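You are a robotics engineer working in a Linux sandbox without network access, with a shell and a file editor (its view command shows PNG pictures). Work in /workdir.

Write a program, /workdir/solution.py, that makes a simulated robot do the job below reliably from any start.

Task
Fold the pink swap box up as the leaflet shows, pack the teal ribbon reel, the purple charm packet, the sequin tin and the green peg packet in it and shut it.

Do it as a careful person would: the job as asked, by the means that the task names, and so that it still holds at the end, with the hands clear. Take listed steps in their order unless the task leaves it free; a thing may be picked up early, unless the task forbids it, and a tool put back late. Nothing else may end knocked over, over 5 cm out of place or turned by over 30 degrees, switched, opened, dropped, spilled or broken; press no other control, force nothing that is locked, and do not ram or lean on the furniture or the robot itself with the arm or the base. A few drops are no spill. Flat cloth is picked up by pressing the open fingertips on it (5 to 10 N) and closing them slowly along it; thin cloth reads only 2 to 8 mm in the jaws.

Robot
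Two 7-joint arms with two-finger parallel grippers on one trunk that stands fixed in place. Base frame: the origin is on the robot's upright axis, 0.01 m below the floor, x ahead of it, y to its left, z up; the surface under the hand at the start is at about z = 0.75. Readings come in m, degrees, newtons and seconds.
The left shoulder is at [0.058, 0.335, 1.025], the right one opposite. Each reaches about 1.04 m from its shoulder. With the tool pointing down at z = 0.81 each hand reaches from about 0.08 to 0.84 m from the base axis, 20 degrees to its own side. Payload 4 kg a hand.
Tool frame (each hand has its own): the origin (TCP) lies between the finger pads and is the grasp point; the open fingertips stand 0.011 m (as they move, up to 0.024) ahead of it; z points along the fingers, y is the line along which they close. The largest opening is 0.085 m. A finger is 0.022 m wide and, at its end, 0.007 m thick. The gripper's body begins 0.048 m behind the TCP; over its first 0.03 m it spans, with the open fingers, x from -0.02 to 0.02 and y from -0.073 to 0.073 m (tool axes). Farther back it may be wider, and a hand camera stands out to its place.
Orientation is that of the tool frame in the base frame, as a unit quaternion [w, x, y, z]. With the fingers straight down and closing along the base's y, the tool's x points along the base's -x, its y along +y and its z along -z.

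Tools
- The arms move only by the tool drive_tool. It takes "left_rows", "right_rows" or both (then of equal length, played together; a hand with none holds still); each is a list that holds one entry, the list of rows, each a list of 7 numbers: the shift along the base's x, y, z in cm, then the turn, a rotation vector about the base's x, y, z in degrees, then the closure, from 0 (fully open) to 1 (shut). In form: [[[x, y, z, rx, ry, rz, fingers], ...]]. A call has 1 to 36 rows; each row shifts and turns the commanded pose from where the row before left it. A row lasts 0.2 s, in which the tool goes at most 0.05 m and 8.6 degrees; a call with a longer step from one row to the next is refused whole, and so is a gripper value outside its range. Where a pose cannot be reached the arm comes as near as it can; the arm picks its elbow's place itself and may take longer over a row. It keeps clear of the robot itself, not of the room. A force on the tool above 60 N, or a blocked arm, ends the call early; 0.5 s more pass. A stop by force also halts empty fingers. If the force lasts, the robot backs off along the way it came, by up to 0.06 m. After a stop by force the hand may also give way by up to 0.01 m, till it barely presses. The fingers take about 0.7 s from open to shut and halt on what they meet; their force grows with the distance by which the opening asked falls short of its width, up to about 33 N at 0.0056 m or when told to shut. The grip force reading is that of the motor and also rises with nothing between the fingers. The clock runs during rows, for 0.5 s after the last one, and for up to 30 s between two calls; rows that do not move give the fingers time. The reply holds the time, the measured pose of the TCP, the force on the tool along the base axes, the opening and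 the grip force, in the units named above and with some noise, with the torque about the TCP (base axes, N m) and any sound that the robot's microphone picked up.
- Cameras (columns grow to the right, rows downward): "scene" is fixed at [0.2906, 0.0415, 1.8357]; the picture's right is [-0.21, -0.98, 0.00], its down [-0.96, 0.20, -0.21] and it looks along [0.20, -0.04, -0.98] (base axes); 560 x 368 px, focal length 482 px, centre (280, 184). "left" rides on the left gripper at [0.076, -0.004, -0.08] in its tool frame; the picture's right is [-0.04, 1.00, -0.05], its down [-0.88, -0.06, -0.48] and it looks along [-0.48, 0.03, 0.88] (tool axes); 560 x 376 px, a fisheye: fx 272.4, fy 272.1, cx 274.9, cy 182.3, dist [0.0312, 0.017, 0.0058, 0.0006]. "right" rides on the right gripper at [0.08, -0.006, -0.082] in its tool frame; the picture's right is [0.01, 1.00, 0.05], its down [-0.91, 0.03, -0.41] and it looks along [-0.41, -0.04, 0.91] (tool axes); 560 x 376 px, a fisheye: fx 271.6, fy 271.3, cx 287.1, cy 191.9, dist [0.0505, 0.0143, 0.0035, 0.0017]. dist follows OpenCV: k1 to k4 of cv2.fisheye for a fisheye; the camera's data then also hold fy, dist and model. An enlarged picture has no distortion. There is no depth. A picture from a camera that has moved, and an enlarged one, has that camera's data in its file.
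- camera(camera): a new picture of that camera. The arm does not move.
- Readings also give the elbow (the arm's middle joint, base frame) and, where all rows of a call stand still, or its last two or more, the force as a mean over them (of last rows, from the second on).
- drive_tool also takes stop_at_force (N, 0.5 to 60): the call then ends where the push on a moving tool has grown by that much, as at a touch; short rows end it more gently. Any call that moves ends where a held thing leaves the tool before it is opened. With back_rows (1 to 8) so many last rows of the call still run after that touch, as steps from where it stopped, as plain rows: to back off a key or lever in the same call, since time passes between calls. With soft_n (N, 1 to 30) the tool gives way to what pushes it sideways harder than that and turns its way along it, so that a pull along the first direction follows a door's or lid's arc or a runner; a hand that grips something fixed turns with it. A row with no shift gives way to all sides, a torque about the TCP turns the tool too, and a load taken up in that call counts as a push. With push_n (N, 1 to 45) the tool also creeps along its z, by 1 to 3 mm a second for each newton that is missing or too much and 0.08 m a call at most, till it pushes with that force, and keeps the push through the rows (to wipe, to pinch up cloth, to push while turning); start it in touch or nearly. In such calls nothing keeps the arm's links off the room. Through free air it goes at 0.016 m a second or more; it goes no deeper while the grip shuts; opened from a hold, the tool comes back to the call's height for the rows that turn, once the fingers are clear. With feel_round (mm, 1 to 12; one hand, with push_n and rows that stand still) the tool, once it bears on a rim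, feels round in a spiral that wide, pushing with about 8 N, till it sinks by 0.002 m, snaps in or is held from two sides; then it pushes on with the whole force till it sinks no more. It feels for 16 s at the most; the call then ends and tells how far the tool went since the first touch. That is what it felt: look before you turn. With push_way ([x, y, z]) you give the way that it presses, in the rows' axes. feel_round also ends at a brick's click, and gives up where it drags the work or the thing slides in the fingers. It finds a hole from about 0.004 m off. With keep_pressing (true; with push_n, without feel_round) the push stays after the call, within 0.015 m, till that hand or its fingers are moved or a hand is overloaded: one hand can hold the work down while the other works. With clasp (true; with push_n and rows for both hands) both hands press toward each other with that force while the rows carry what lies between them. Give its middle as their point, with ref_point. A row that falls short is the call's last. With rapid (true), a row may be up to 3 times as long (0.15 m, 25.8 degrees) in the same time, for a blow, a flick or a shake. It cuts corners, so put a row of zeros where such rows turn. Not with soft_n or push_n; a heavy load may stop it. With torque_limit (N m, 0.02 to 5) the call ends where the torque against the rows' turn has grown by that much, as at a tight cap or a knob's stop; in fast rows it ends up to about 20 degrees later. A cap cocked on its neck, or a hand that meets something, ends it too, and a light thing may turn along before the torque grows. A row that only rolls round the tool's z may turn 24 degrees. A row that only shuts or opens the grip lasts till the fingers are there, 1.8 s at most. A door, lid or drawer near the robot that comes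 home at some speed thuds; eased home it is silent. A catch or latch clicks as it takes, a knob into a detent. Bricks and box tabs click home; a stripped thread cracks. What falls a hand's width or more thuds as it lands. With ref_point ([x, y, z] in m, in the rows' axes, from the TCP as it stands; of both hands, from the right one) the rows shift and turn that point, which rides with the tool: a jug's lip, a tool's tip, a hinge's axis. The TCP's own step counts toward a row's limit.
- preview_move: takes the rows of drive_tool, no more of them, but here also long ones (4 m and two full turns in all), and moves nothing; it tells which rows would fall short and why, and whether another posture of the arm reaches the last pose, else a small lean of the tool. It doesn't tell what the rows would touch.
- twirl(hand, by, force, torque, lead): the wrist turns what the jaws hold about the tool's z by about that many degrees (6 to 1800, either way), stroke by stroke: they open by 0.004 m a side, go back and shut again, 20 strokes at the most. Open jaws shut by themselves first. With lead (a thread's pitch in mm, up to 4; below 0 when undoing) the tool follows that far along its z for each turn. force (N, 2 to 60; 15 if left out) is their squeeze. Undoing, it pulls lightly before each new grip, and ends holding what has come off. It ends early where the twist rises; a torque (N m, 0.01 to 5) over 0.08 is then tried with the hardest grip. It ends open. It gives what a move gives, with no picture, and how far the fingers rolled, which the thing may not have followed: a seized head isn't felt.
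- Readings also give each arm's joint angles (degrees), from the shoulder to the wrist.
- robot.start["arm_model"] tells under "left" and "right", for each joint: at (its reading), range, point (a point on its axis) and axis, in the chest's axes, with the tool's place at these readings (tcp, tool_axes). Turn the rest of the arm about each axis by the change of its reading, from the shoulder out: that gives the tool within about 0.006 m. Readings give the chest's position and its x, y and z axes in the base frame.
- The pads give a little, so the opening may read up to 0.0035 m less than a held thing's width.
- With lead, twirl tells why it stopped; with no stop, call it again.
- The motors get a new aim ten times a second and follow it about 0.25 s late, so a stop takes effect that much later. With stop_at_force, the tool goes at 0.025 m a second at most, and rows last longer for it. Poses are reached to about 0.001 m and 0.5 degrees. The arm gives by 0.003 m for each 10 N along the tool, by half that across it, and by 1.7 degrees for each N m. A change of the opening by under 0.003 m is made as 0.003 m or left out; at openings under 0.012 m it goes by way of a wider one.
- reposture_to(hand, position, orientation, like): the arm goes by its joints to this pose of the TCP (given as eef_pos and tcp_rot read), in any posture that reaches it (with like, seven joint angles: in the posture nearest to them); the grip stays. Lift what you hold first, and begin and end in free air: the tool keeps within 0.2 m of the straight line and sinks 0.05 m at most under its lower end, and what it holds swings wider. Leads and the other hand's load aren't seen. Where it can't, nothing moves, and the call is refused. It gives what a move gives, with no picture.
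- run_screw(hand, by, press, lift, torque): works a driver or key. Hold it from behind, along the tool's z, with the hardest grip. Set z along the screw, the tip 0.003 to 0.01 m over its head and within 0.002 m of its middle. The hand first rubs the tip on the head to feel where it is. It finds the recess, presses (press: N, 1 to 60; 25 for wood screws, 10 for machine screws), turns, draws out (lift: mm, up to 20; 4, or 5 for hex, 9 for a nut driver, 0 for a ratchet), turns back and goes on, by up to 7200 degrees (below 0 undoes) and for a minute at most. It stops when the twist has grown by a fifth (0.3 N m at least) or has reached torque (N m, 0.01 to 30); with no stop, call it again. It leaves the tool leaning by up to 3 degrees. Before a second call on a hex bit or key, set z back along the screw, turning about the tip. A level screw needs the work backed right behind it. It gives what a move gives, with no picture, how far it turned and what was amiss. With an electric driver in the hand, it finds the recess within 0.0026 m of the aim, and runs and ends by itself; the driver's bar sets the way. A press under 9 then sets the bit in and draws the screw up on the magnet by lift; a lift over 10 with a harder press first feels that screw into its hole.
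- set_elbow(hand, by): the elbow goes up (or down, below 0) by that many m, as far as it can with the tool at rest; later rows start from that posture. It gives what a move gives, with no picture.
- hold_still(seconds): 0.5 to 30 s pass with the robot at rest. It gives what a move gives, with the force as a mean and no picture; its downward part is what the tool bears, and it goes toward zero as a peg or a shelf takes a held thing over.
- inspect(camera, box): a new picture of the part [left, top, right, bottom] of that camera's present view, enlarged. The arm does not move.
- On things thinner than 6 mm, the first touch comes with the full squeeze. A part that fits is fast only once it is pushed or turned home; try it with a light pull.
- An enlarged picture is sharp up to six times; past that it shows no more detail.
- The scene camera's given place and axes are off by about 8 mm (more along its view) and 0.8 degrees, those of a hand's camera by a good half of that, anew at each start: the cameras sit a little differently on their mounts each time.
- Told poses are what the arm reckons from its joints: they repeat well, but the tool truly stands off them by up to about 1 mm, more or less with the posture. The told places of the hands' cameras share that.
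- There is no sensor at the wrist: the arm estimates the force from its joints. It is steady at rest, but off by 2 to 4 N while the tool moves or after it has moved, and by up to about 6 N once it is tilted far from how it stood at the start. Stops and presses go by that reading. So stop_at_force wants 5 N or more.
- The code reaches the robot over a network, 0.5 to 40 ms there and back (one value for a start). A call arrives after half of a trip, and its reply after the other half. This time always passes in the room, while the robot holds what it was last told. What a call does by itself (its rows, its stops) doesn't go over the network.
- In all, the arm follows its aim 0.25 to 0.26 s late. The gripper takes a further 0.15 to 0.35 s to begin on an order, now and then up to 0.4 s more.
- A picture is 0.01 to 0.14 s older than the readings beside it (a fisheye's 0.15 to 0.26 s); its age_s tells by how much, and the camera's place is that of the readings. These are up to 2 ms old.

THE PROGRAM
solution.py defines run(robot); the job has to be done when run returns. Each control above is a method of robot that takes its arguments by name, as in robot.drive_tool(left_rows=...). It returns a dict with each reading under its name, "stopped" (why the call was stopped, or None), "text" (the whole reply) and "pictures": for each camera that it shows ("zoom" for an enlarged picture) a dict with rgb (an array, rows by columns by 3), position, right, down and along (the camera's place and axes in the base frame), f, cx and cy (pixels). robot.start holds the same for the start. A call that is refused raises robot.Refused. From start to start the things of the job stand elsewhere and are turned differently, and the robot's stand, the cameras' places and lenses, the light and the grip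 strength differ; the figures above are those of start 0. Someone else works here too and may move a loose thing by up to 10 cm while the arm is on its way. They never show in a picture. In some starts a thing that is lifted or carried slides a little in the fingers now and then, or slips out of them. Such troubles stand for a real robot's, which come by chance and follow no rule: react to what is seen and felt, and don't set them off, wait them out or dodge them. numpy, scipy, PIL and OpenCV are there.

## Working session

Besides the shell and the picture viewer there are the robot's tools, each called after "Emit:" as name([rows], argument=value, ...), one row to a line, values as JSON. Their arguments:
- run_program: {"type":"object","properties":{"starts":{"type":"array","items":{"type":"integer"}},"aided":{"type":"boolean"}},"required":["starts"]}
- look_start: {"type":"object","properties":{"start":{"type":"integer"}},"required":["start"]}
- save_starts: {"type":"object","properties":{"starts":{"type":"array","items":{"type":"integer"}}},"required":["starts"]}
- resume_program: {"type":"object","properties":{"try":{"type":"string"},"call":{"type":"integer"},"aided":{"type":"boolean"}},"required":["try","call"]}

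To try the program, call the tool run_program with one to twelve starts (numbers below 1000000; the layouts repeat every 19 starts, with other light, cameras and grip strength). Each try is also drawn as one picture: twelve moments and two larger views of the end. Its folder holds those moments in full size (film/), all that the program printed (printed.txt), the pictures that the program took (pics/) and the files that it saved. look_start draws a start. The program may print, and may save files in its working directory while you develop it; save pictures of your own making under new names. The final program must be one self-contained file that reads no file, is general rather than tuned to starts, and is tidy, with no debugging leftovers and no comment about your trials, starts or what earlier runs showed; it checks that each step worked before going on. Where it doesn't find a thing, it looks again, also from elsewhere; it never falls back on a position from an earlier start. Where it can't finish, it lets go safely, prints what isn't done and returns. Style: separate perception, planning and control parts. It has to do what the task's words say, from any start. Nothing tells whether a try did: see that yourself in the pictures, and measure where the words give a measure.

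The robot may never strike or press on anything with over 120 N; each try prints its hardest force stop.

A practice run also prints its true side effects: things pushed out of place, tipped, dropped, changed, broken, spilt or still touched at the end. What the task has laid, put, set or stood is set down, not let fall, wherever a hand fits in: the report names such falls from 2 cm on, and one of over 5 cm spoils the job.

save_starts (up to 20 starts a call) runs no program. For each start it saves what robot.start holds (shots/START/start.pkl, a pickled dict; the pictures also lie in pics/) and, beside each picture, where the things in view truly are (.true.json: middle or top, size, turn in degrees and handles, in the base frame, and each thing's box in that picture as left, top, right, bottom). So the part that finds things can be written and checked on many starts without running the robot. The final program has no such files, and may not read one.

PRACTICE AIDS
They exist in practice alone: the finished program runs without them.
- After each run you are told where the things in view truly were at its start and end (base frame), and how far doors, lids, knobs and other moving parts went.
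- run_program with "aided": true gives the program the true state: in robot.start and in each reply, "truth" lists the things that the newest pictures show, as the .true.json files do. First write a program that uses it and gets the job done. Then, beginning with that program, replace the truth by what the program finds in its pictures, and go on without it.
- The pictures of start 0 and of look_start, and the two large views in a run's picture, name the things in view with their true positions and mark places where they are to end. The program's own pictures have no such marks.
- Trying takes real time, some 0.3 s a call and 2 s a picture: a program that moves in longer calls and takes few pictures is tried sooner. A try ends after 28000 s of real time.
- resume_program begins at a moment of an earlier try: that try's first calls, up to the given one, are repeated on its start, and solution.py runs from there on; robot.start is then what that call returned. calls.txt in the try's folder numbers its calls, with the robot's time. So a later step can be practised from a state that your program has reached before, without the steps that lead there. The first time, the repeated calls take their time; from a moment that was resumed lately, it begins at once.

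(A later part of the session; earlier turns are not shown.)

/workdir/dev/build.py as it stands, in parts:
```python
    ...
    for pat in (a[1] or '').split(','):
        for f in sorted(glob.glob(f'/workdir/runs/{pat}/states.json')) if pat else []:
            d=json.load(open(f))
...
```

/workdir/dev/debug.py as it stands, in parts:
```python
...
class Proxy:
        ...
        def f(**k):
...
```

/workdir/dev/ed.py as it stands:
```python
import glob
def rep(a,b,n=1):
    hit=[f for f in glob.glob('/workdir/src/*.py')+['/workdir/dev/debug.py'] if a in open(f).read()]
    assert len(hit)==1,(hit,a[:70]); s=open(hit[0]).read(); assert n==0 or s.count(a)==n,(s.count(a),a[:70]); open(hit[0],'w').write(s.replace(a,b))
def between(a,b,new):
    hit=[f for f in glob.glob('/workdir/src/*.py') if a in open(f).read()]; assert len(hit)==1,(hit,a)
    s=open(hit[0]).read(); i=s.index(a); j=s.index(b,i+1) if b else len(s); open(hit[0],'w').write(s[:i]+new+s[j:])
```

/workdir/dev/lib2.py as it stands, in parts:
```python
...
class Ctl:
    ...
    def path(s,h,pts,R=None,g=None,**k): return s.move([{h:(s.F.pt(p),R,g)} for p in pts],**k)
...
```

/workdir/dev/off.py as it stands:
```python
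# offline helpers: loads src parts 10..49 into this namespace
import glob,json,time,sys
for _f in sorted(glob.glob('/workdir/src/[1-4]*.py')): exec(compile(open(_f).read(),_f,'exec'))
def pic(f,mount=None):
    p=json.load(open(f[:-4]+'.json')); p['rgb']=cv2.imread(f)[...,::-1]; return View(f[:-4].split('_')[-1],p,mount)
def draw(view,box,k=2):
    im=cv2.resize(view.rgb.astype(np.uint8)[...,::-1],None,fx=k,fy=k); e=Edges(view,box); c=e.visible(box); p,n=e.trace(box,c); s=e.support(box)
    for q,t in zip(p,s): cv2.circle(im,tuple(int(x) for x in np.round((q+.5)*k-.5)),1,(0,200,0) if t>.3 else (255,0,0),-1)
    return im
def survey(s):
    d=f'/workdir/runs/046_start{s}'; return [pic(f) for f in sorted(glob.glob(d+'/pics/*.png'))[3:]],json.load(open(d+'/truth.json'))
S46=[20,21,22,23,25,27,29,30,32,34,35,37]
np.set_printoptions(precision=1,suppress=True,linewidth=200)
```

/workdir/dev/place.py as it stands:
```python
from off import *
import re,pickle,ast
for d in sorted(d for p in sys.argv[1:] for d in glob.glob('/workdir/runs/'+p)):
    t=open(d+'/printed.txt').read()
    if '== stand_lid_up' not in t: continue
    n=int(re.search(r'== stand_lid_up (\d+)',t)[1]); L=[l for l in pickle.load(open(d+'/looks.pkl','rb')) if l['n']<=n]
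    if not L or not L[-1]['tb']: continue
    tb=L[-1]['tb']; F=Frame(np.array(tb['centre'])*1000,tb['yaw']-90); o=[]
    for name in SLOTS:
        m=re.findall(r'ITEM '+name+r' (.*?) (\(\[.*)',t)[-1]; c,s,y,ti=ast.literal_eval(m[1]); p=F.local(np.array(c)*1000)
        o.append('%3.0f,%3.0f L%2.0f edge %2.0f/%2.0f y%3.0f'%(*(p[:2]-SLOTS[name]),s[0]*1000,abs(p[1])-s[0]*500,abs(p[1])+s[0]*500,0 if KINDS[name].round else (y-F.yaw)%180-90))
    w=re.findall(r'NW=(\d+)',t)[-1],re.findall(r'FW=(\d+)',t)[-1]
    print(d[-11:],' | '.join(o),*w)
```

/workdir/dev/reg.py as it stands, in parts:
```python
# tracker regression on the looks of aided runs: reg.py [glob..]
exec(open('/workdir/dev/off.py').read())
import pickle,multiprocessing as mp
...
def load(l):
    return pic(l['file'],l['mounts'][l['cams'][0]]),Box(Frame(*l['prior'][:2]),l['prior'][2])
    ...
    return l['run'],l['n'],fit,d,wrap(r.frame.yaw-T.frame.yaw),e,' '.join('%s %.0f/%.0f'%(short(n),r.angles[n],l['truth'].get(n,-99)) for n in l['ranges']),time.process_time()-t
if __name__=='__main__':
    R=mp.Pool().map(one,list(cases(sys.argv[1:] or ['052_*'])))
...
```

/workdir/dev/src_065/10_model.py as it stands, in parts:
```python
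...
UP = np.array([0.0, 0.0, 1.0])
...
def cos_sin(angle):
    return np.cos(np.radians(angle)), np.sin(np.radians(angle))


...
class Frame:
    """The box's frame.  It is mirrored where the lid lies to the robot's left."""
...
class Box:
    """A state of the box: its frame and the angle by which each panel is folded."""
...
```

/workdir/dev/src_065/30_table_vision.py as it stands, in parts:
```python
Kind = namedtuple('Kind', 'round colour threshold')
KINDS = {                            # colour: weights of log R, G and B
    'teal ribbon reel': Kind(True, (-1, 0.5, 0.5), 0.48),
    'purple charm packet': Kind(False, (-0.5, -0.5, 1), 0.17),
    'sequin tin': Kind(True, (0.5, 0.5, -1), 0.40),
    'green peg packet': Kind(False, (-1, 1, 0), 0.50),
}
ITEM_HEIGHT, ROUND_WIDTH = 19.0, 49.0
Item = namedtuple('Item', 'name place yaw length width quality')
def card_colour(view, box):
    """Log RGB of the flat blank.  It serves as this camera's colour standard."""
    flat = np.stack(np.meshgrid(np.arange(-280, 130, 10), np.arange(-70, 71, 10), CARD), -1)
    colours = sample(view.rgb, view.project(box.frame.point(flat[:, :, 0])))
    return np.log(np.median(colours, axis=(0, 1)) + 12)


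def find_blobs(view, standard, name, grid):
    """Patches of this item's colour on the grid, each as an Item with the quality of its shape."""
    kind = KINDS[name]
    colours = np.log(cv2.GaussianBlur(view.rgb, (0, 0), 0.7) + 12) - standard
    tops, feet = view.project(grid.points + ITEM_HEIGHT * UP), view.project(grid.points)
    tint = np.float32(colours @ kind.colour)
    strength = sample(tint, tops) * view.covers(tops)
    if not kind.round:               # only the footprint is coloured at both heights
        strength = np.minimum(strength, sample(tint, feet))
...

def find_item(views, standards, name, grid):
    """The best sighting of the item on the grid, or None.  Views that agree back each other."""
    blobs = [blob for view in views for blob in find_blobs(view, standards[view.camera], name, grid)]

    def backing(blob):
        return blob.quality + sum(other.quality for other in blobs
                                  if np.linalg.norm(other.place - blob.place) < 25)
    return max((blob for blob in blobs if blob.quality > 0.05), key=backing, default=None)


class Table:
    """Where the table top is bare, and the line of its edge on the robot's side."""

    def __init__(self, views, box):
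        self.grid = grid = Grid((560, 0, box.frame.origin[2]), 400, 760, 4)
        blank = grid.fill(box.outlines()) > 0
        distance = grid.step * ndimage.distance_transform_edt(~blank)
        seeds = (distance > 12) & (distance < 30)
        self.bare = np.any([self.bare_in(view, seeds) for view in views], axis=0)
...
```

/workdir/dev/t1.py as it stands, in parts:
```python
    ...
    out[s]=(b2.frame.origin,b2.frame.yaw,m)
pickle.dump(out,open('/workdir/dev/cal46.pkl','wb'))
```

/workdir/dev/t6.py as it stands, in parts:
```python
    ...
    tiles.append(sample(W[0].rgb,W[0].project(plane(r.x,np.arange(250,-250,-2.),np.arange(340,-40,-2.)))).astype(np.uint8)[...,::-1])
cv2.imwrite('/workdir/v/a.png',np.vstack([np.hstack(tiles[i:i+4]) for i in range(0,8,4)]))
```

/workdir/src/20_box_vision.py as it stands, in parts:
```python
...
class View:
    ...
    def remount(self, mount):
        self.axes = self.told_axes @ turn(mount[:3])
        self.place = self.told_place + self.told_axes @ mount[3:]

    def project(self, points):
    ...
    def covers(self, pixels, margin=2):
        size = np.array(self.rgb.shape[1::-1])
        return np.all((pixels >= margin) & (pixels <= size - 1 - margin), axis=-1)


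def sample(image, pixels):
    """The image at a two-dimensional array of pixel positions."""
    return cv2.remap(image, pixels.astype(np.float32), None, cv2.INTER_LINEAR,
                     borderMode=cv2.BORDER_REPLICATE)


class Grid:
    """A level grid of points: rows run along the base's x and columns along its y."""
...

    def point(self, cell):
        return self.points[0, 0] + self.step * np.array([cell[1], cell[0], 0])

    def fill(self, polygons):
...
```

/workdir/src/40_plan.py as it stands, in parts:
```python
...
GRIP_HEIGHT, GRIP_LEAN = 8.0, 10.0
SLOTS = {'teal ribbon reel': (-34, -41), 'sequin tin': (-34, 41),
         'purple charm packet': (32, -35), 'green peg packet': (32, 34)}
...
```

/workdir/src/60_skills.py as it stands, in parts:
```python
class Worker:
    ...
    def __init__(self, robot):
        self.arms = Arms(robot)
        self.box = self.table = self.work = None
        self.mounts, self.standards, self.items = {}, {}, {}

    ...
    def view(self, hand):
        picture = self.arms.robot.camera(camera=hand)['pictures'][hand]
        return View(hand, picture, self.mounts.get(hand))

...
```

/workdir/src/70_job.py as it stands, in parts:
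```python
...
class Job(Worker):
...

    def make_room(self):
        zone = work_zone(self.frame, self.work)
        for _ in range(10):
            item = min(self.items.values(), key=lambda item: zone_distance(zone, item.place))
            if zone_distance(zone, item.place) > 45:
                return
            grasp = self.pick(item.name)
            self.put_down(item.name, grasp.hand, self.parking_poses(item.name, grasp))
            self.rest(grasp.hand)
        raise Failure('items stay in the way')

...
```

```bash
cd /workdir && cat > dev/ireg.py <<'E'
# item finder regression on aided runs: ireg.py [python statements to patch]
exec(open('/workdir/dev/off.py').read())
import pickle,re,ast,base64,zlib,multiprocessing as mp
cv2.setNumThreads(1)
def cases():
    for d in sorted(glob.glob('/workdir/runs/0[5-9]*_start*')):
        try: S=json.load(open(d+'/states.json')); t=open(d+'/printed.txt').read()
        except Exception: continue
        if 'survey' not in S or 'make_room' not in S: continue
        st=pickle.loads(zlib.decompress(base64.b64decode(S['make_room'][1]))); z=st['box'][2]['frame'][2]['origin'][2]
        P=[p for p in sorted(glob.glob(d+'/pics/*.png')) if not p.split('/')[-1].startswith('000_')]
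        C=[int(l.split()[0]) for l in open(d+'/calls.txt') if 'camera' in l]; M=dict(zip(C,P))
        for n,name,tr in re.findall(r'(\d+) ITEM ([a-z ]+) (?:None|\[.*?) (\(\[.*)',t):
            c,s,y,ti=ast.literal_eval(tr); n=int(n); far=n==S['make_room'][0]
            if far or n in M: yield dict(run=d.split('/')[-1],n=n,name=name,files=P[:2] if far else [M[n]],far=far,c=np.array([c[0]*1000,c[1]*1000,z]),s=s,y=y,mounts=st['mounts'],std=st['standards'])
    cal=pickle.load(open('/workdir/dev/cal46.pkl','rb'))
    for s in S46:
        V,T=survey(s); o,y,m=cal[s]; B=Box(Frame(o,y)); W=V[1:3]
        for v in W: v.remount(m[v.camera])
        for name in KINDS: yield dict(run='046_start%d'%s,n=0,name=name,files=sorted(glob.glob(f'/workdir/runs/046_start{s}/pics/*.png'))[4:6],far=True,c=np.array([*np.array(T[name]['centre'][:2])*1000,o[2]]),s=T[name]['size'],y=T[name]['yaw'],mounts=m,std={v.camera:card_colour(v,B) for v in W})
def one(l):
    V=[pic(f,l['mounts'][f[:-4].split('_')[-1]]) for f in l['files']]
    it=find_item(V,l['std'],l['name'],Grid((580,0,l['c'][2]),350,720,2.5) if l['far'] else Grid(l['c'],160,160,1.5))
    return it and (np.linalg.norm(it.place-l['c']),it.quality,it.length,it.width,0 if KINDS[l['name']].round else (it.yaw-l['y']+90)%180-90)
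def report(L,show=True):
    with mp.Pool() as p: R=p.map(one,L)
    for name in KINDS:
      for far in (True,False):
        r=[(l,x) for l,x in zip(L,R) if l['name']==name and l['far']==far]; ok=np.array([x for l,x in r if x and x[0]<20])
        if not r: continue
        print(name[:6],'far ' if far else 'near',len(r),'none',sum(x is None for l,x in r),'wrong',sum(bool(x and x[0]>=20) for l,x in r),'err',np.percentile(ok[:,0],[50,95,100]),'q',np.percentile(100*ok[:,1],[0,5,50]),'size',np.percentile(ok[:,2],[5,50,95]),np.percentile(ok[:,3],[5,50,95]))
        if show:
            for l,x in r:
                if not x or x[0]>(8 if far else 4.5) or abs(x[4])>6: print('   ',l['run'],l['n'],l['files'][0].split('/')[-1],x and np.array(x))
if __name__=='__main__':
    exec(' '.join(sys.argv[1:])); report(list(cases()))
E
time python3 dev/ireg.py
```

```text
teal r far  49 none 0 wrong 0 err [1.4 4.3 5. ] q [72.6 75.1 92.4] size [30.  32.5 35. ] [30.  32.5 35. ]
teal r near 63 none 2 wrong 0 err [1.6 3.1 3.5] q [74.4 81.3 94.7] size [31.5 33.  36.5] [30.  33.  35.4]
    059_start11 288 333_right.png None
    068_start44 291 337_left.png None
purple far  49 none 0 wrong 0 err [1.7 4.6 8.1] q [52.6 65.5 91.4] size [51.6 55.5 59.8] [33.9 36.6 39.4]
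    065_start4 21 006_left.png [ 8.1  0.9 59.  37.5  2.9]
purple near 79 none 0 wrong 0 err [1.5 2.7 3.1] q [60.1 67.  81.1] size [51.3 55.5 60. ] [35.4 39.  41.9]
sequin far  49 none 0 wrong 0 err [1.8 3.3 5.9] q [70.3 74.4 94.3] size [30.  32.6 35. ] [30.  32.5 35. ]
sequin near 85 none 5 wrong 0 err [2.4 6.  9.8] q [ 7.1 52.3 82.9] size [33.8 37.5 40.5] [27.5 34.5 39. ]
    052_start3 368 419_left.png [ 5.8  0.7 37.9 29.5  0. ]
    055_start2 286 330_right.png [ 6.1  0.6 36.8 27.4  0. ]
    055_start3 318 366_left.png [ 5.3  0.7 39.  30.   0. ]
    065_start12 298 345_right.png [ 6.4  0.8 37.9 30.9  0. ]
    065_start12 318 365_right.png [ 5.7  0.8 38.6 31.   0. ]
    065_start16 320 369_left.png None
    065_start18 39 051_right.png [ 5.   0.8 37.3 29.8  0. ]
    065_start3 321 369_left.png [ 6.   0.6 39.  28.5  0. ]
    065_start7 366 415_right.png [ 5.   0.6 34.5 27.5  0. ]
    068_start33 301 347_left.png None
    068_start43 340 389_right.png [ 6.   0.1 39.  19.5  0. ]
    068_start43 353 403_right.png [ 4.7  0.1 37.5 19.5  0. ]
    068_start44 312 359_right.png [ 5.6  0.8 39.7 32.1  0. ]
    068_start51 323 370_left.png None
    068_start51 345 393_left.png None
    068_start51 357 405_left.png None
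    068_start51 368 417_left.png [ 9.8  0.1 34.5 18.   0. ]
green  far  49 none 0 wrong 0 err [1.1 3.7 7. ] q [26.2 45.  82.9] size [53.6 57.2 62.1] [28.2 32.5 35.6]
green  near 75 none 0 wrong 0 err [1.4 3.3 3.8] q [23.3 32.2 89.6] size [54.  58.5 63.1] [32.2 34.2 36.4]
real	0m14.385s
user	0m23.348s
sys	0m0.467s
```

```bash
cd /workdir && cat > dev/t7.py <<'E'
from ireg import *
L=[l for l in cases() if l['name']=='sequin tin' and not l['far']]
want=[('052_start3',368),('055_start2',286),('065_start12',298),('065_start16',320),('068_start33',301),('068_start43',340),('068_start51',323),('068_start51',368),('068_start51',380),('065_start7',366)]
cols=[]
for l in L:
    if (l['run'],l['n']) in want:
        f=l['files'][0]; v=pic(f,l['mounts'][f[:-4].split('_')[-1]]); g=Grid(l['c'],45,45,0.65); px=v.project(g.points+19*UP)
        col=np.log(cv2.GaussianBlur(v.rgb,(0,0),.7)+12)-l['std'][v.camera]
        ims=[sample(v.rgb,px)[...,::-1]]+[np.repeat(np.clip(100+130*sample(np.float32(col@w),px),0,255)[...,None],3,2) for w in ((.5,.5,-1),(1,0,-1),(0,1,-1),(1,1,-1))]
        cols.append(np.vstack([i[::-1,::-1] for i in ims]))
cv2.imwrite('/workdir/v/a.png',np.hstack(cols))
E
cd dev && python3 t7.py
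```

```text
[ WARN:0@1.186] global loadsave.cpp:1063 imwrite_ Unsupported depth image for selected encoder is fallbacked to CV_8U.
```

View /workdir/v/a.png

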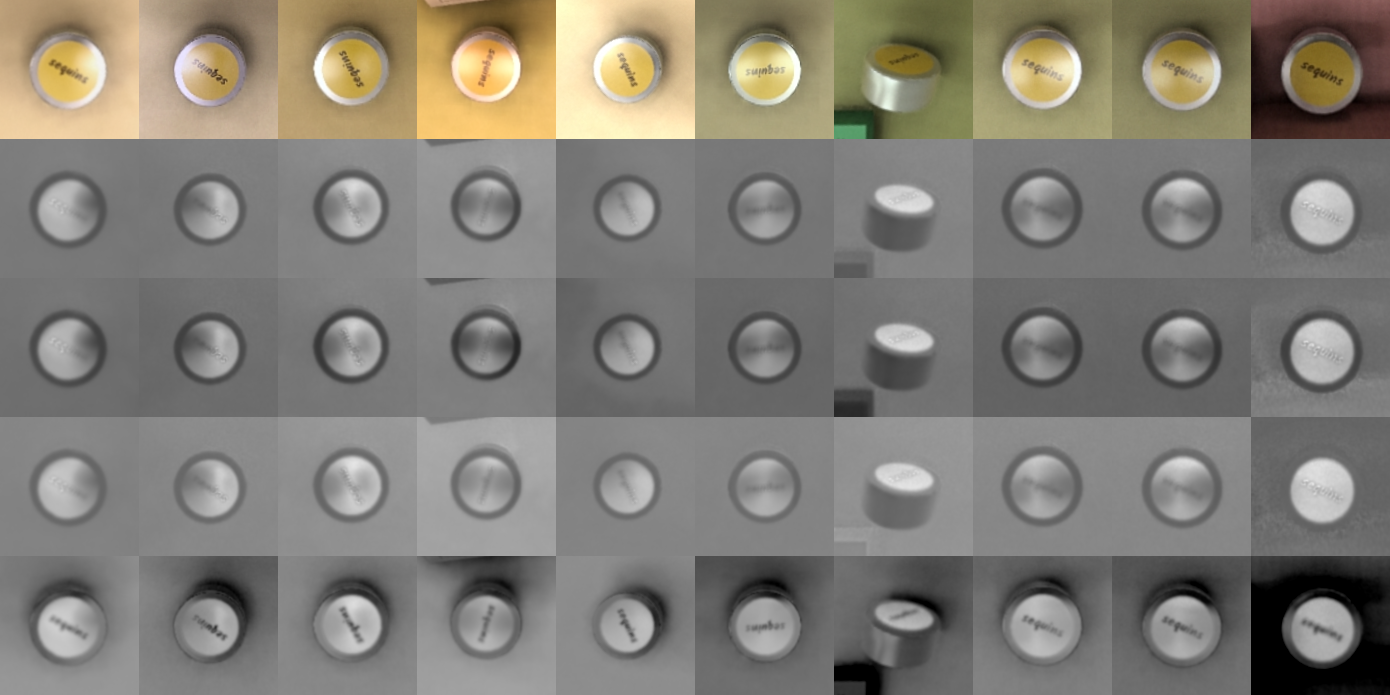

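```bash
cd /workdir && cat > dev/t8.py <<'E'
from ireg import *
CAP=float(sys.argv[1]); H=float(sys.argv[2]); LO=float(sys.argv[3])
def discs(view,standard,name,grid):
    kind=KINDS[name]; colours=np.log(cv2.GaussianBlur(view.rgb,(0,0),.7)+12)-standard
    tint=np.float32(colours@kind.colour); tops=view.project(grid.points+ITEM_HEIGHT*UP); st=sample(tint,tops)
    def at(o): return cv2.warpAffine(st,np.column_stack([np.eye(2),-o/grid.step]),grid.shape[::-1],borderMode=cv2.BORDER_REPLICATE)
    spokes=np.stack(cos_sin(np.arange(0,360,22.5)),-1); R=(15,16.5,18,19.5)
    S=np.array([np.mean([np.clip((at((r-H)*s)-at((r+H)*s))/CAP,LO,1) for s in spokes],0) for r in R])
    m=cv2.blur(st,(int(24/grid.step),)*2); b=cv2.blur(sample(np.float32(colours@(0,-1,1)),tops),(int(24/grid.step),)*2)
    return cv2.GaussianBlur(S.max(0),(0,0),1.5/grid.step)*view.covers(tops),m,b
def f(l):
    g=Grid((580,0,l['c'][2]),350,720,2.5) if l['far'] else Grid(l['c'],160,160,1.5); near=np.linalg.norm(g.points-l['c'],axis=-1)<22; T=[];Fa=[]
    for fn in l['files']:
        v=pic(fn,l['mounts'][fn[:-4].split('_')[-1]]); S,m,b=discs(v,l['std'][v.camera],l['name'],g)
        i=np.unravel_index((S*near).argmax(),S.shape); T.append((S[i],np.linalg.norm(g.points[i]-l['c']),m[i],b[i]))
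        S=S*(m>KINDS[l['name']].threshold-.05); i=np.unravel_index((S*~near).argmax(),S.shape); Fa.append((S[i],0,m[i],b[i]))
    return (*max(T),*max(Fa))
L=[l for l in cases() if KINDS[l['name']].round]; np.set_printoptions(precision=2)
with mp.Pool() as p: R=np.array(p.map(f,L))
for name in ('sequin tin','teal ribbon reel'):
  for far in (True,False):
    k=[i for i,l in enumerate(L) if l['name']==name and l['far']==far]; r=R[k]; P=np.percentile
    print(name,far,'true',P(r[:,0],[0,5,50]),'err',P(r[:,1],[50,95,100]),'tint',P(r[:,2],[0,5,50]),'blue',P(r[:,3],[0,50,100]),'| false',P(r[:,4],[50,95,100]),'margin',np.sort(r[:,0]-r[:,4])[:3])
    for i in np.array(k)[np.argsort(r[:,0])[:2]]: print('    ',L[i]['run'],L[i]['n'],R[i])
E
cd dev && time python3 t8.py 0.3 3 -1; python3 t8.py 0.2 3 -2
```

```text
sequin tin True true [0.79 0.83 0.99] err [1.41 2.55 3.61] tint [0.5  0.52 0.72] blue [-1.14 -0.8  -0.59] | false [0.08 0.49 0.7 ] margin [0.3  0.4  0.45]
     046_start27 0 [ 0.79  3.61  0.6  -0.67  0.1   0.    0.35 -0.44]
     055_start3 21 [ 0.82  1.12  0.52 -0.61 -0.    0.   -0.03 -0.07]
sequin tin False true [0.59 0.86 0.98] err [1.5  3.28 6.  ] tint [0.25 0.28 0.73] blue [-1.2  -0.8  -0.35] | false [0.   0.34 0.42] margin [0.38 0.49 0.57]
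     068_start43 353 [ 0.59  2.12  0.48 -0.47  0.    0.    0.01 -0.09]
     068_start43 340 [ 0.65  6.    0.63 -0.68  0.16  0.    0.39 -0.48]
teal ribbon reel True true [0.56 0.96 0.99] err [1.8  4.57 6.73] tint [0.6  0.72 0.83] blue [-0.13 -0.06  0.09] | false [0.69 0.75 0.76] margin [0.02 0.22 0.22]
     046_start37 0 [ 0.56  4.61  0.6  -0.09  0.54  0.    0.44 -0.27]
     052_start3 21 [ 0.95  1.8   0.73 -0.06  0.69  0.    0.52 -0.3 ]
teal ribbon reel False true [0.83 0.89 0.98] err [1.5  3.35 3.35] tint [0.53 0.6  0.79] blue [-0.12 -0.07  0.06] | false [0.   0.51 0.7 ] margin [0.25 0.31 0.35]
     055_start2 265 [ 0.83  1.5   0.53 -0.03  0.    0.    0.23 -0.03]
     068_start33 279 [ 0.88  0.    0.59 -0.08  0.    0.    0.15 -0.18]
sequin tin True true [0.96 0.99 1.  ] err [1.8  3.28 3.61] tint [0.5  0.52 0.75] blue [-1.14 -0.81 -0.59] | false [0.11 0.67 0.9 ] margin [0.1  0.2  0.25]
     046_start27 0 [ 0.96  3.61  0.6  -0.67  0.15  0.    0.35 -0.44]
     055_start3 21 [ 0.98  2.24  0.52 -0.61 -0.    0.   -0.03 -0.07]
sequin tin False true [0.66 0.92 0.98] err [1.5  3.35 4.5 ] tint [0.25 0.28 0.74] blue [-1.2  -0.8  -0.35] | false [0.   0.46 0.53] margin [0.41 0.47 0.52]
     068_start43 353 [ 0.66  3.35  0.5  -0.48  0.    0.    0.01 -0.09]
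     068_start43 340 [ 0.71  4.5   0.6  -0.66  0.17  0.    0.39 -0.48]
teal ribbon reel True true [0.82 1.   1.  ] err [1.8  4.57 6.73] tint [0.6  0.72 0.83] blue [-0.13 -0.06  0.08] | false [0.77 0.8  0.8 ] margin [0.15 0.2  0.2 ]
     046_start37 0 [ 0.82  4.61  0.6  -0.09  0.67  0.    0.63 -0.34]
     068_start51 21 [ 1.    1.8   0.89  0.02  0.76  0.    0.62 -0.27]
teal ribbon reel False true [0.95 0.96 0.99] err [1.5  3.35 4.74] tint [0.53 0.59 0.79] blue [-0.12 -0.07  0.06] | false [0.   0.54 0.76] margin [0.23 0.28 0.37]
     055_start2 265 [ 0.95  1.5   0.53 -0.03  0.    0.    0.23 -0.03]
     059_start11 288 [ 0.95  1.5   0.71 -0.05  0.    0.    0.21 -0.11]
real	0m17.432s
user	0m29.777s
sys	0m0.646s
```

```bash
cd /workdir && cp -r src dev/src_068 && cat > /tmp/e.py <<'E'
import sys; sys.path.insert(0,'/workdir/dev')
from ed import *
rep("""    'teal ribbon reel': Kind(True, (-1, 0.5, 0.5), 0.48),""","""    'teal ribbon reel': Kind(True, (-1, 0.5, 0.5), 0.40),""")
rep("""Kind(True, (0.5, 0.5, -1), 0.40)""","""Kind(True, (0.5, 0.5, -1), 0.15)""")
between("def find_blobs","def find_item",'''def find_labels(tint, grid, threshold):
    """Round labels, more tinted than their rim all round: (cells, place, yaw, sizes, misfit)."""
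    def tint_at(offset):
        return cv2.warpAffine(tint, np.column_stack([np.eye(2), -offset / grid.step]),
                              grid.shape[::-1], borderMode=cv2.BORDER_REPLICATE)

    def roundness(radius):
        drops = np.array([tint_at((radius - 3) * spoke) - tint_at((radius + 3) * spoke)
                          for spoke in np.column_stack(cos_sin(np.arange(0, 360, 22.5)))])
        return np.mean(np.tanh(6 * drops - 0.3), axis=0)

    score = cv2.GaussianBlur(np.max([roundness(r) for r in (15, 17, 19)], axis=0), (0, 0), 1.0)
    for cell in grid.peaks(score, 0.4):
        patch = np.linalg.norm(grid.points - grid.points[cell], axis=-1) < 14
        if tint[patch].mean() > threshold:
            yield patch, grid.points[cell], 0, (ROUND_WIDTH,) * 2, ((1 - score[cell]) / 0.22) ** 2


def find_packets(tint, grid, threshold):
    """Oblong patches, more tinted than their surroundings: (cells, place, yaw, sizes, misfit)."""
    around, within = (cv2.blur(tint, (int(size / grid.step),) * 2) for size in (100, 24))
    for cell in grid.peaks(within - around, 0.1):
        labels = ndimage.label(ndimage.binary_fill_holes(tint > (around[cell] + within[cell]) / 2))[0]
        if within[cell] > threshold and labels[cell]:
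            patch = labels == labels[cell]
            hull = cv2.convexHull(np.float32(grid.points[patch][:, :2]))
            middle, size, yaw = cv2.minAreaRect(hull)
            sizes = np.sort(size)[::-1] + grid.step
            shape = np.array([*sizes, cv2.contourArea(hull) / max(size[0] * size[1], 1)])
            yield (patch, np.array([*middle, grid.points[cell][2]]), yaw + 90 * (size[1] > size[0]),
                   sizes, np.sum(((shape - (58, 36, 0.96)) / (9, 7, 0.15)) ** 2))


def sightings(view, standard, name, grid):
    """All that looks like this item on the grid."""
    kind = KINDS[name]
    colours = np.log(cv2.GaussianBlur(view.rgb, (0, 0), 0.7) + 12) - standard

    def seen(weights, height=ITEM_HEIGHT):
        pixels = view.project(grid.points + height * UP)
        return sample(np.float32(colours @ weights), pixels) * view.covers(pixels)

    if kind.round:
        found = find_labels(seen(kind.colour), grid, kind.threshold)
    else:                            # only the footprint is coloured at both heights
        found = find_packets(np.minimum(seen(kind.colour), seen(kind.colour, 0)), grid, kind.threshold)
    for patch, place, yaw, sizes, misfit in found:
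        if kind.colour[0] == -1:     # teal is the bluer one of the two greenish things
            blueness = np.median(seen((0, -1, 1))[patch]) + 0.14
            misfit += max(0, blueness / (-0.07 if kind.round else 0.07)) ** 2
        yield Item(name, place, yaw, *sizes, np.exp(-misfit / 2))


''')
between("def find_item","class Table",'''def find_item(views, standards, name, grid):
    """The best sighting of the item on the grid, or None.  Views that agree back each other."""
    found = [item for view in views for item in sightings(view, standards[view.camera], name, grid)]

    def backing(item):
        return 2 * item.quality + sum(other.quality for other in found
                                      if np.linalg.norm(other.place - item.place) < 25)
    return max((item for item in found if item.quality > 0.05), key=backing, default=None)


''')
rep('''    def point(self, cell):
        return self.points[0, 0] + self.step * np.array([cell[1], cell[0], 0])
''','''    def peaks(self, values, least):
        """The cells whose value is over `least` and the highest within 25 mm."""
        highest = ndimage.maximum_filter(values, int(50 / self.step))
        return [tuple(cell) for cell in np.argwhere((values == highest) & (values > least))]
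''')
E
python3 /tmp/e.py; grep -n 'grid.point(\|\.point(cell' src/*; time python3 dev/ireg.py; cat > dev/t9.py <<'E'
from ireg import *
def f(l):
    g=Grid((580,0,l['c'][2]),350,720,2.5) if l['far'] else Grid(l['c'],160,160,1.5); o=[]
    for fn in l['files']:
        v=pic(fn,l['mounts'][fn[:-4].split('_')[-1]])
        o+=[(i.quality,np.linalg.norm(i.place-l['c']),sample(v.rgb,v.project(Grid(i.place,45,45,.8).points+19*UP))) for i in sightings(v,l['std'][v.camera],l['name'],g)]
    return [x[0] for x in o if x[1]<22],sorted([x for x in o if x[1]>22 and x[0]>.1],key=lambda x:-x[0])
L=list(cases()); np.set_printoptions(precision=2)
with mp.Pool() as p: R=p.map(f,L)
T=[]
for l,(t,fa) in sorted([x for x in zip(L,R) if x[1][1]],key=lambda x:-x[1][1][0][0])[:20]:
    print(l['run'],l['n'],l['name'],np.array(t),np.array([x[0] for x in fa])); T.append(fa[0][2][::-1,::-1,::-1])
T+=[0*T[0]]*(20-len(T)); cv2.imwrite('/workdir/v/a.png',np.uint8(np.vstack([np.hstack(T[:10]),np.hstack(T[10:])])))
E
cd dev; python3 t9.py
```

```text
teal r far  49 none 0 wrong 0 err [1.8 4.6 6.7] q [12.7 83.5 91.2] size [49. 49. 49.] [49. 49. 49.]
teal r near 63 none 0 wrong 0 err [1.5 3.4 3.4] q [69.8 84.1 98.4] size [49. 49. 49.] [49. 49. 49.]
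purple far  49 none 0 wrong 0 err [1.7 4.6 8.1] q [52.6 65.5 91.4] size [51.7 55.5 59.8] [33.9 36.6 39.4]
    065_start4 21 006_left.png [ 8.1  0.9 59.  37.5  2.9]
purple near 79 none 0 wrong 0 err [1.5 2.7 3.1] q [60.1 67.  81.1] size [51.3 55.5 60. ] [35.4 39.  41.9]
sequin far  49 none 0 wrong 0 err [1.5 2.9 3.6] q [46.  49.  88.8] size [49. 49. 49.] [49. 49. 49.]
sequin near 85 none 0 wrong 0 err [1.5 3.4 4.5] q [ 8.3 61.8 98.8] size [49. 49. 49.] [49. 49. 49.]
green  far  49 none 0 wrong 0 err [1.1 3.7 7. ] q [26.2 45.  82.9] size [53.6 57.2 62.1] [28.2 32.5 35.6]
green  near 75 none 0 wrong 0 err [1.4 3.3 3.8] q [23.3 32.2 89.6] size [54.  58.5 63.1] [32.2 34.2 36.4]
046_start20 0 purple charm packet [0.93 0.91] [0.86]
046_start29 0 purple charm packet [0.86] [0.85 0.15]
046_start21 0 purple charm packet [0.95 0.75] [0.62 0.11]
046_start29 0 teal ribbon reel [0.65 0.83] [0.17]
065_start16 21 purple charm packet [0.45 0.81] [0.14 0.14]
055_start10 21 purple charm packet [0.8 0.6] [0.14]
046_start30 0 purple charm packet [0.91 0.64] [0.14]
059_start11 21 purple charm packet [0.93] [0.13]
059_start4 21 purple charm packet [0.81 0.86] [0.13]
046_start23 0 purple charm packet [0.53] [0.11]
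065_start4 21 purple charm packet [0.85 0.89] [0.1]
real	0m29.578s
user	0m50.625s
sys	0m0.669s
```

View /workdir/v/a.png

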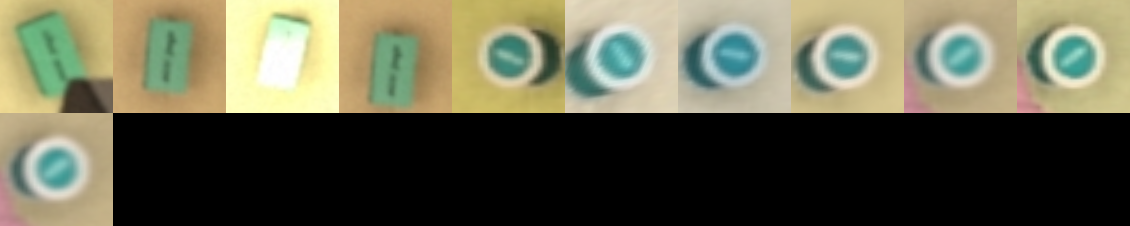

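```bash
cd /workdir/dev && cat > t10.py <<'E'
from ireg import *
def f(l):
    o=[]
    for fn in l['files']:
        v=pic(fn,l['mounts'][fn[:-4].split('_')[-1]]); it=find_item([v],l['std'],l['name'],Grid(l['c'],80,80,2.5))
        if it and np.linalg.norm(it.place-l['c'])<12:
            col=np.log(cv2.GaussianBlur(v.rgb,(0,0),.7)+12)-l['std'][v.camera]; c=sample(np.float32(col),v.project(Grid(it.place,11,11,1).points+19*UP))
            o.append([np.median(c@w) for w in ((-1,1,0),(0,-1,1),(-1,0,1))])
    return o
L=list(cases()); np.set_printoptions(precision=2)
with mp.Pool() as p: R=p.map(f,L)
for n in KINDS:
    a=np.array([x for l,r in zip(L,R) if l['name']==n for x in r]); print(n,len(a))
    for k,t in enumerate(('G-R','B-G','B-R')): print('  ',t,np.percentile(a[:,k],[0,2,10,50,90,98,100]))
E
python3 t10.py
```

```text
teal ribbon reel 156
   G-R [0.52 0.59 0.68 0.81 1.02 1.16 1.18]
   B-G [-0.13 -0.12 -0.1  -0.06  0.01  0.06  0.09]
   B-R [0.48 0.53 0.61 0.75 0.97 1.08 1.24]
purple charm packet 169
   G-R [-0.11 -0.08 -0.04  0.04  0.13  0.2   0.23]
   B-G [0.15 0.17 0.25 0.36 0.48 0.53 0.59]
   B-R [0.27 0.32 0.36 0.41 0.46 0.49 0.53]
sequin tin 177
   G-R [-0.06 -0.03  0.09  0.14  0.19  0.23  0.25]
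   B-G [-1.18 -1.13 -1.   -0.78 -0.57 -0.37 -0.35]
   B-R [-1.19 -1.05 -0.88 -0.66 -0.42 -0.17 -0.13]
green peg packet 164
   G-R [0.47 0.54 0.64 0.77 0.87 0.9  0.97]
   B-G [-0.43 -0.41 -0.38 -0.3  -0.23 -0.18 -0.15]
   B-R [0.25 0.3  0.37 0.46 0.53 0.58 0.62]
```

```bash
cd /workdir && cat > /tmp/e.py <<'E'
import sys; sys.path.insert(0,'/workdir/dev')
from ed import *
between("Kind = namedtuple","ITEM_HEIGHT, ROUND",'''# Colours are logs of R, G and B against those of the card.  `tint` weighs them so that the item
# stands out; `green` and `blue` are the ranges of its G - R and B - G.
Kind = namedtuple('Kind', 'round tint green blue')
KINDS = {
    'teal ribbon reel': Kind(True, (-1, 0.5, 0.5), (0.5, 1.4), (-0.14, 0.15)),
    'purple charm packet': Kind(False, (-0.5, -0.5, 1), (-0.15, 0.25), (0.15, 0.7)),
    'sequin tin': Kind(True, (0.5, 0.5, -1), (-0.1, 0.3), (-1.5, -0.3)),
    'green peg packet': Kind(False, (-1, 1, 0), (0.45, 1.1), (-0.5, -0.14)),
}
''')
between("def find_labels","def find_item",'''def find_labels(tint, grid):
    """Round labels, more tinted than their rim all round: (place, yaw, sizes, misfit)."""
    def tint_at(offset):
        return cv2.warpAffine(tint, np.column_stack([np.eye(2), -offset / grid.step]),
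                              grid.shape[::-1], borderMode=cv2.BORDER_REPLICATE)

    def roundness(radius):
        drops = np.array([tint_at((radius - 3) * spoke) - tint_at((radius + 3) * spoke)
                          for spoke in np.column_stack(cos_sin(np.arange(0, 360, 22.5)))])
        return np.mean(np.tanh(7 * drops - 0.3), axis=0)

    score = cv2.GaussianBlur(np.max([roundness(r) for r in (15, 17, 19)], axis=0), (0, 0), 1.0)
    for cell in grid.peaks(score, 0.4):
        yield grid.points[cell], 0, (ROUND_WIDTH, ROUND_WIDTH), ((1 - score[cell]) / 0.25) ** 2


def find_packets(tint, grid):
    """Oblong patches, more tinted than their surroundings: (place, yaw, sizes, misfit)."""
    around, within = (cv2.blur(tint, (int(size / grid.step),) * 2) for size in (100, 24))
    for cell in grid.peaks(within - around, 0.1):
        patches = ndimage.label(ndimage.binary_fill_holes(2 * tint > around[cell] + within[cell]))[0]
        if patches[cell]:
            hull = cv2.convexHull(np.float32(grid.points[patches == patches[cell]][:, :2]))
            middle, size, yaw = cv2.minAreaRect(hull)
            sizes = np.sort(size)[::-1] + grid.step
            shape = np.array([*sizes, cv2.contourArea(hull) / max(size[0] * size[1], 1)])
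            yield (np.array([*middle, grid.points[cell][2]]), yaw + 90 * (size[1] > size[0]), sizes,
                   np.sum(((shape - (58, 36, 0.96)) / (9, 7, 0.15)) ** 2))


def sightings(view, standard, name, grid):
    """All that looks like this item on the grid."""
    kind = KINDS[name]
    colours = np.log(cv2.GaussianBlur(view.rgb, (0, 0), 0.7) + 12) - standard

    def seen(weights, height=ITEM_HEIGHT, area=grid):
        pixels = view.project(area.points + height * UP)
        return sample(np.float32(colours @ weights), pixels) * view.covers(pixels)

    if kind.round:
        found = find_labels(seen(kind.tint), grid)
    else:                            # only the footprint is coloured at both heights
        found = find_packets(np.minimum(seen(kind.tint), seen(kind.tint, 0)), grid)
    for place, yaw, sizes, misfit in found:
        for weights, span in (((-1, 1, 0), kind.green), ((0, -1, 1), kind.blue)):
            hue = np.median(seen(weights, area=Grid(place, 11, 11, 1)))
            misfit += ((hue - np.clip(hue, *span)) / 0.06) ** 2
        yield Item(name, place, yaw, *sizes, np.exp(-misfit / 2))


''')
E
python3 /tmp/e.py; time python3 dev/ireg.py; cd dev; python3 t9.py
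```

```text
teal r far  49 none 0 wrong 0 err [1.8 4.6 6.7] q [36.2 93.6 96.4] size [49. 49. 49.] [49. 49. 49.]
teal r near 63 none 0 wrong 0 err [1.5 3.4 3.4] q [85.8 93.1 99.3] size [49. 49. 49.] [49. 49. 49.]
purple far  49 none 0 wrong 0 err [1.7 4.6 8.1] q [52.6 65.5 91.4] size [51.7 55.5 59.8] [33.9 36.6 39.4]
    065_start4 21 006_left.png [ 8.1  0.9 59.  37.5  2.9]
purple near 79 none 0 wrong 0 err [1.5 2.7 3.1] q [60.1 67.  81.1] size [51.3 55.5 60. ] [35.4 39.  41.9]
sequin far  49 none 0 wrong 0 err [1.5 2.9 3.6] q [71.2 74.3 95.6] size [49. 49. 49.] [49. 49. 49.]
sequin near 85 none 0 wrong 0 err [1.5 3.4 4.5] q [18.7 77.  99.4] size [49. 49. 49.] [49. 49. 49.]
green  far  49 none 0 wrong 0 err [1.1 3.7 7. ] q [26.2 45.  82.9] size [53.6 57.2 62.1] [28.2 32.5 35.6]
green  near 75 none 0 wrong 0 err [1.4 3.3 3.8] q [23.3 32.2 89.6] size [54.  58.5 63.1] [32.2 34.2 36.4]
046_start21 0 purple charm packet [0.95 0.75] [0.39]
046_start29 0 teal ribbon reel [0.86 0.93] [0.32]
068_start26 21 teal ribbon reel [0.76 0.98] [0.26]
065_start18 21 teal ribbon reel [0.96] [0.26]
046_start30 0 sequin tin [0.95 0.89] [0.2]
068_start44 291 teal ribbon reel [0.98] [0.12]
068_start28 21 teal ribbon reel [0.98] [0.12]
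068_start44 21 teal ribbon reel [0.98] [0.12 0.1 ]
065_start18 332 sequin tin [1.] [0.11]
065_start12 345 sequin tin [1.] [0.1]
real	0m34.044s
user	0m57.791s
sys	0m0.730s
```

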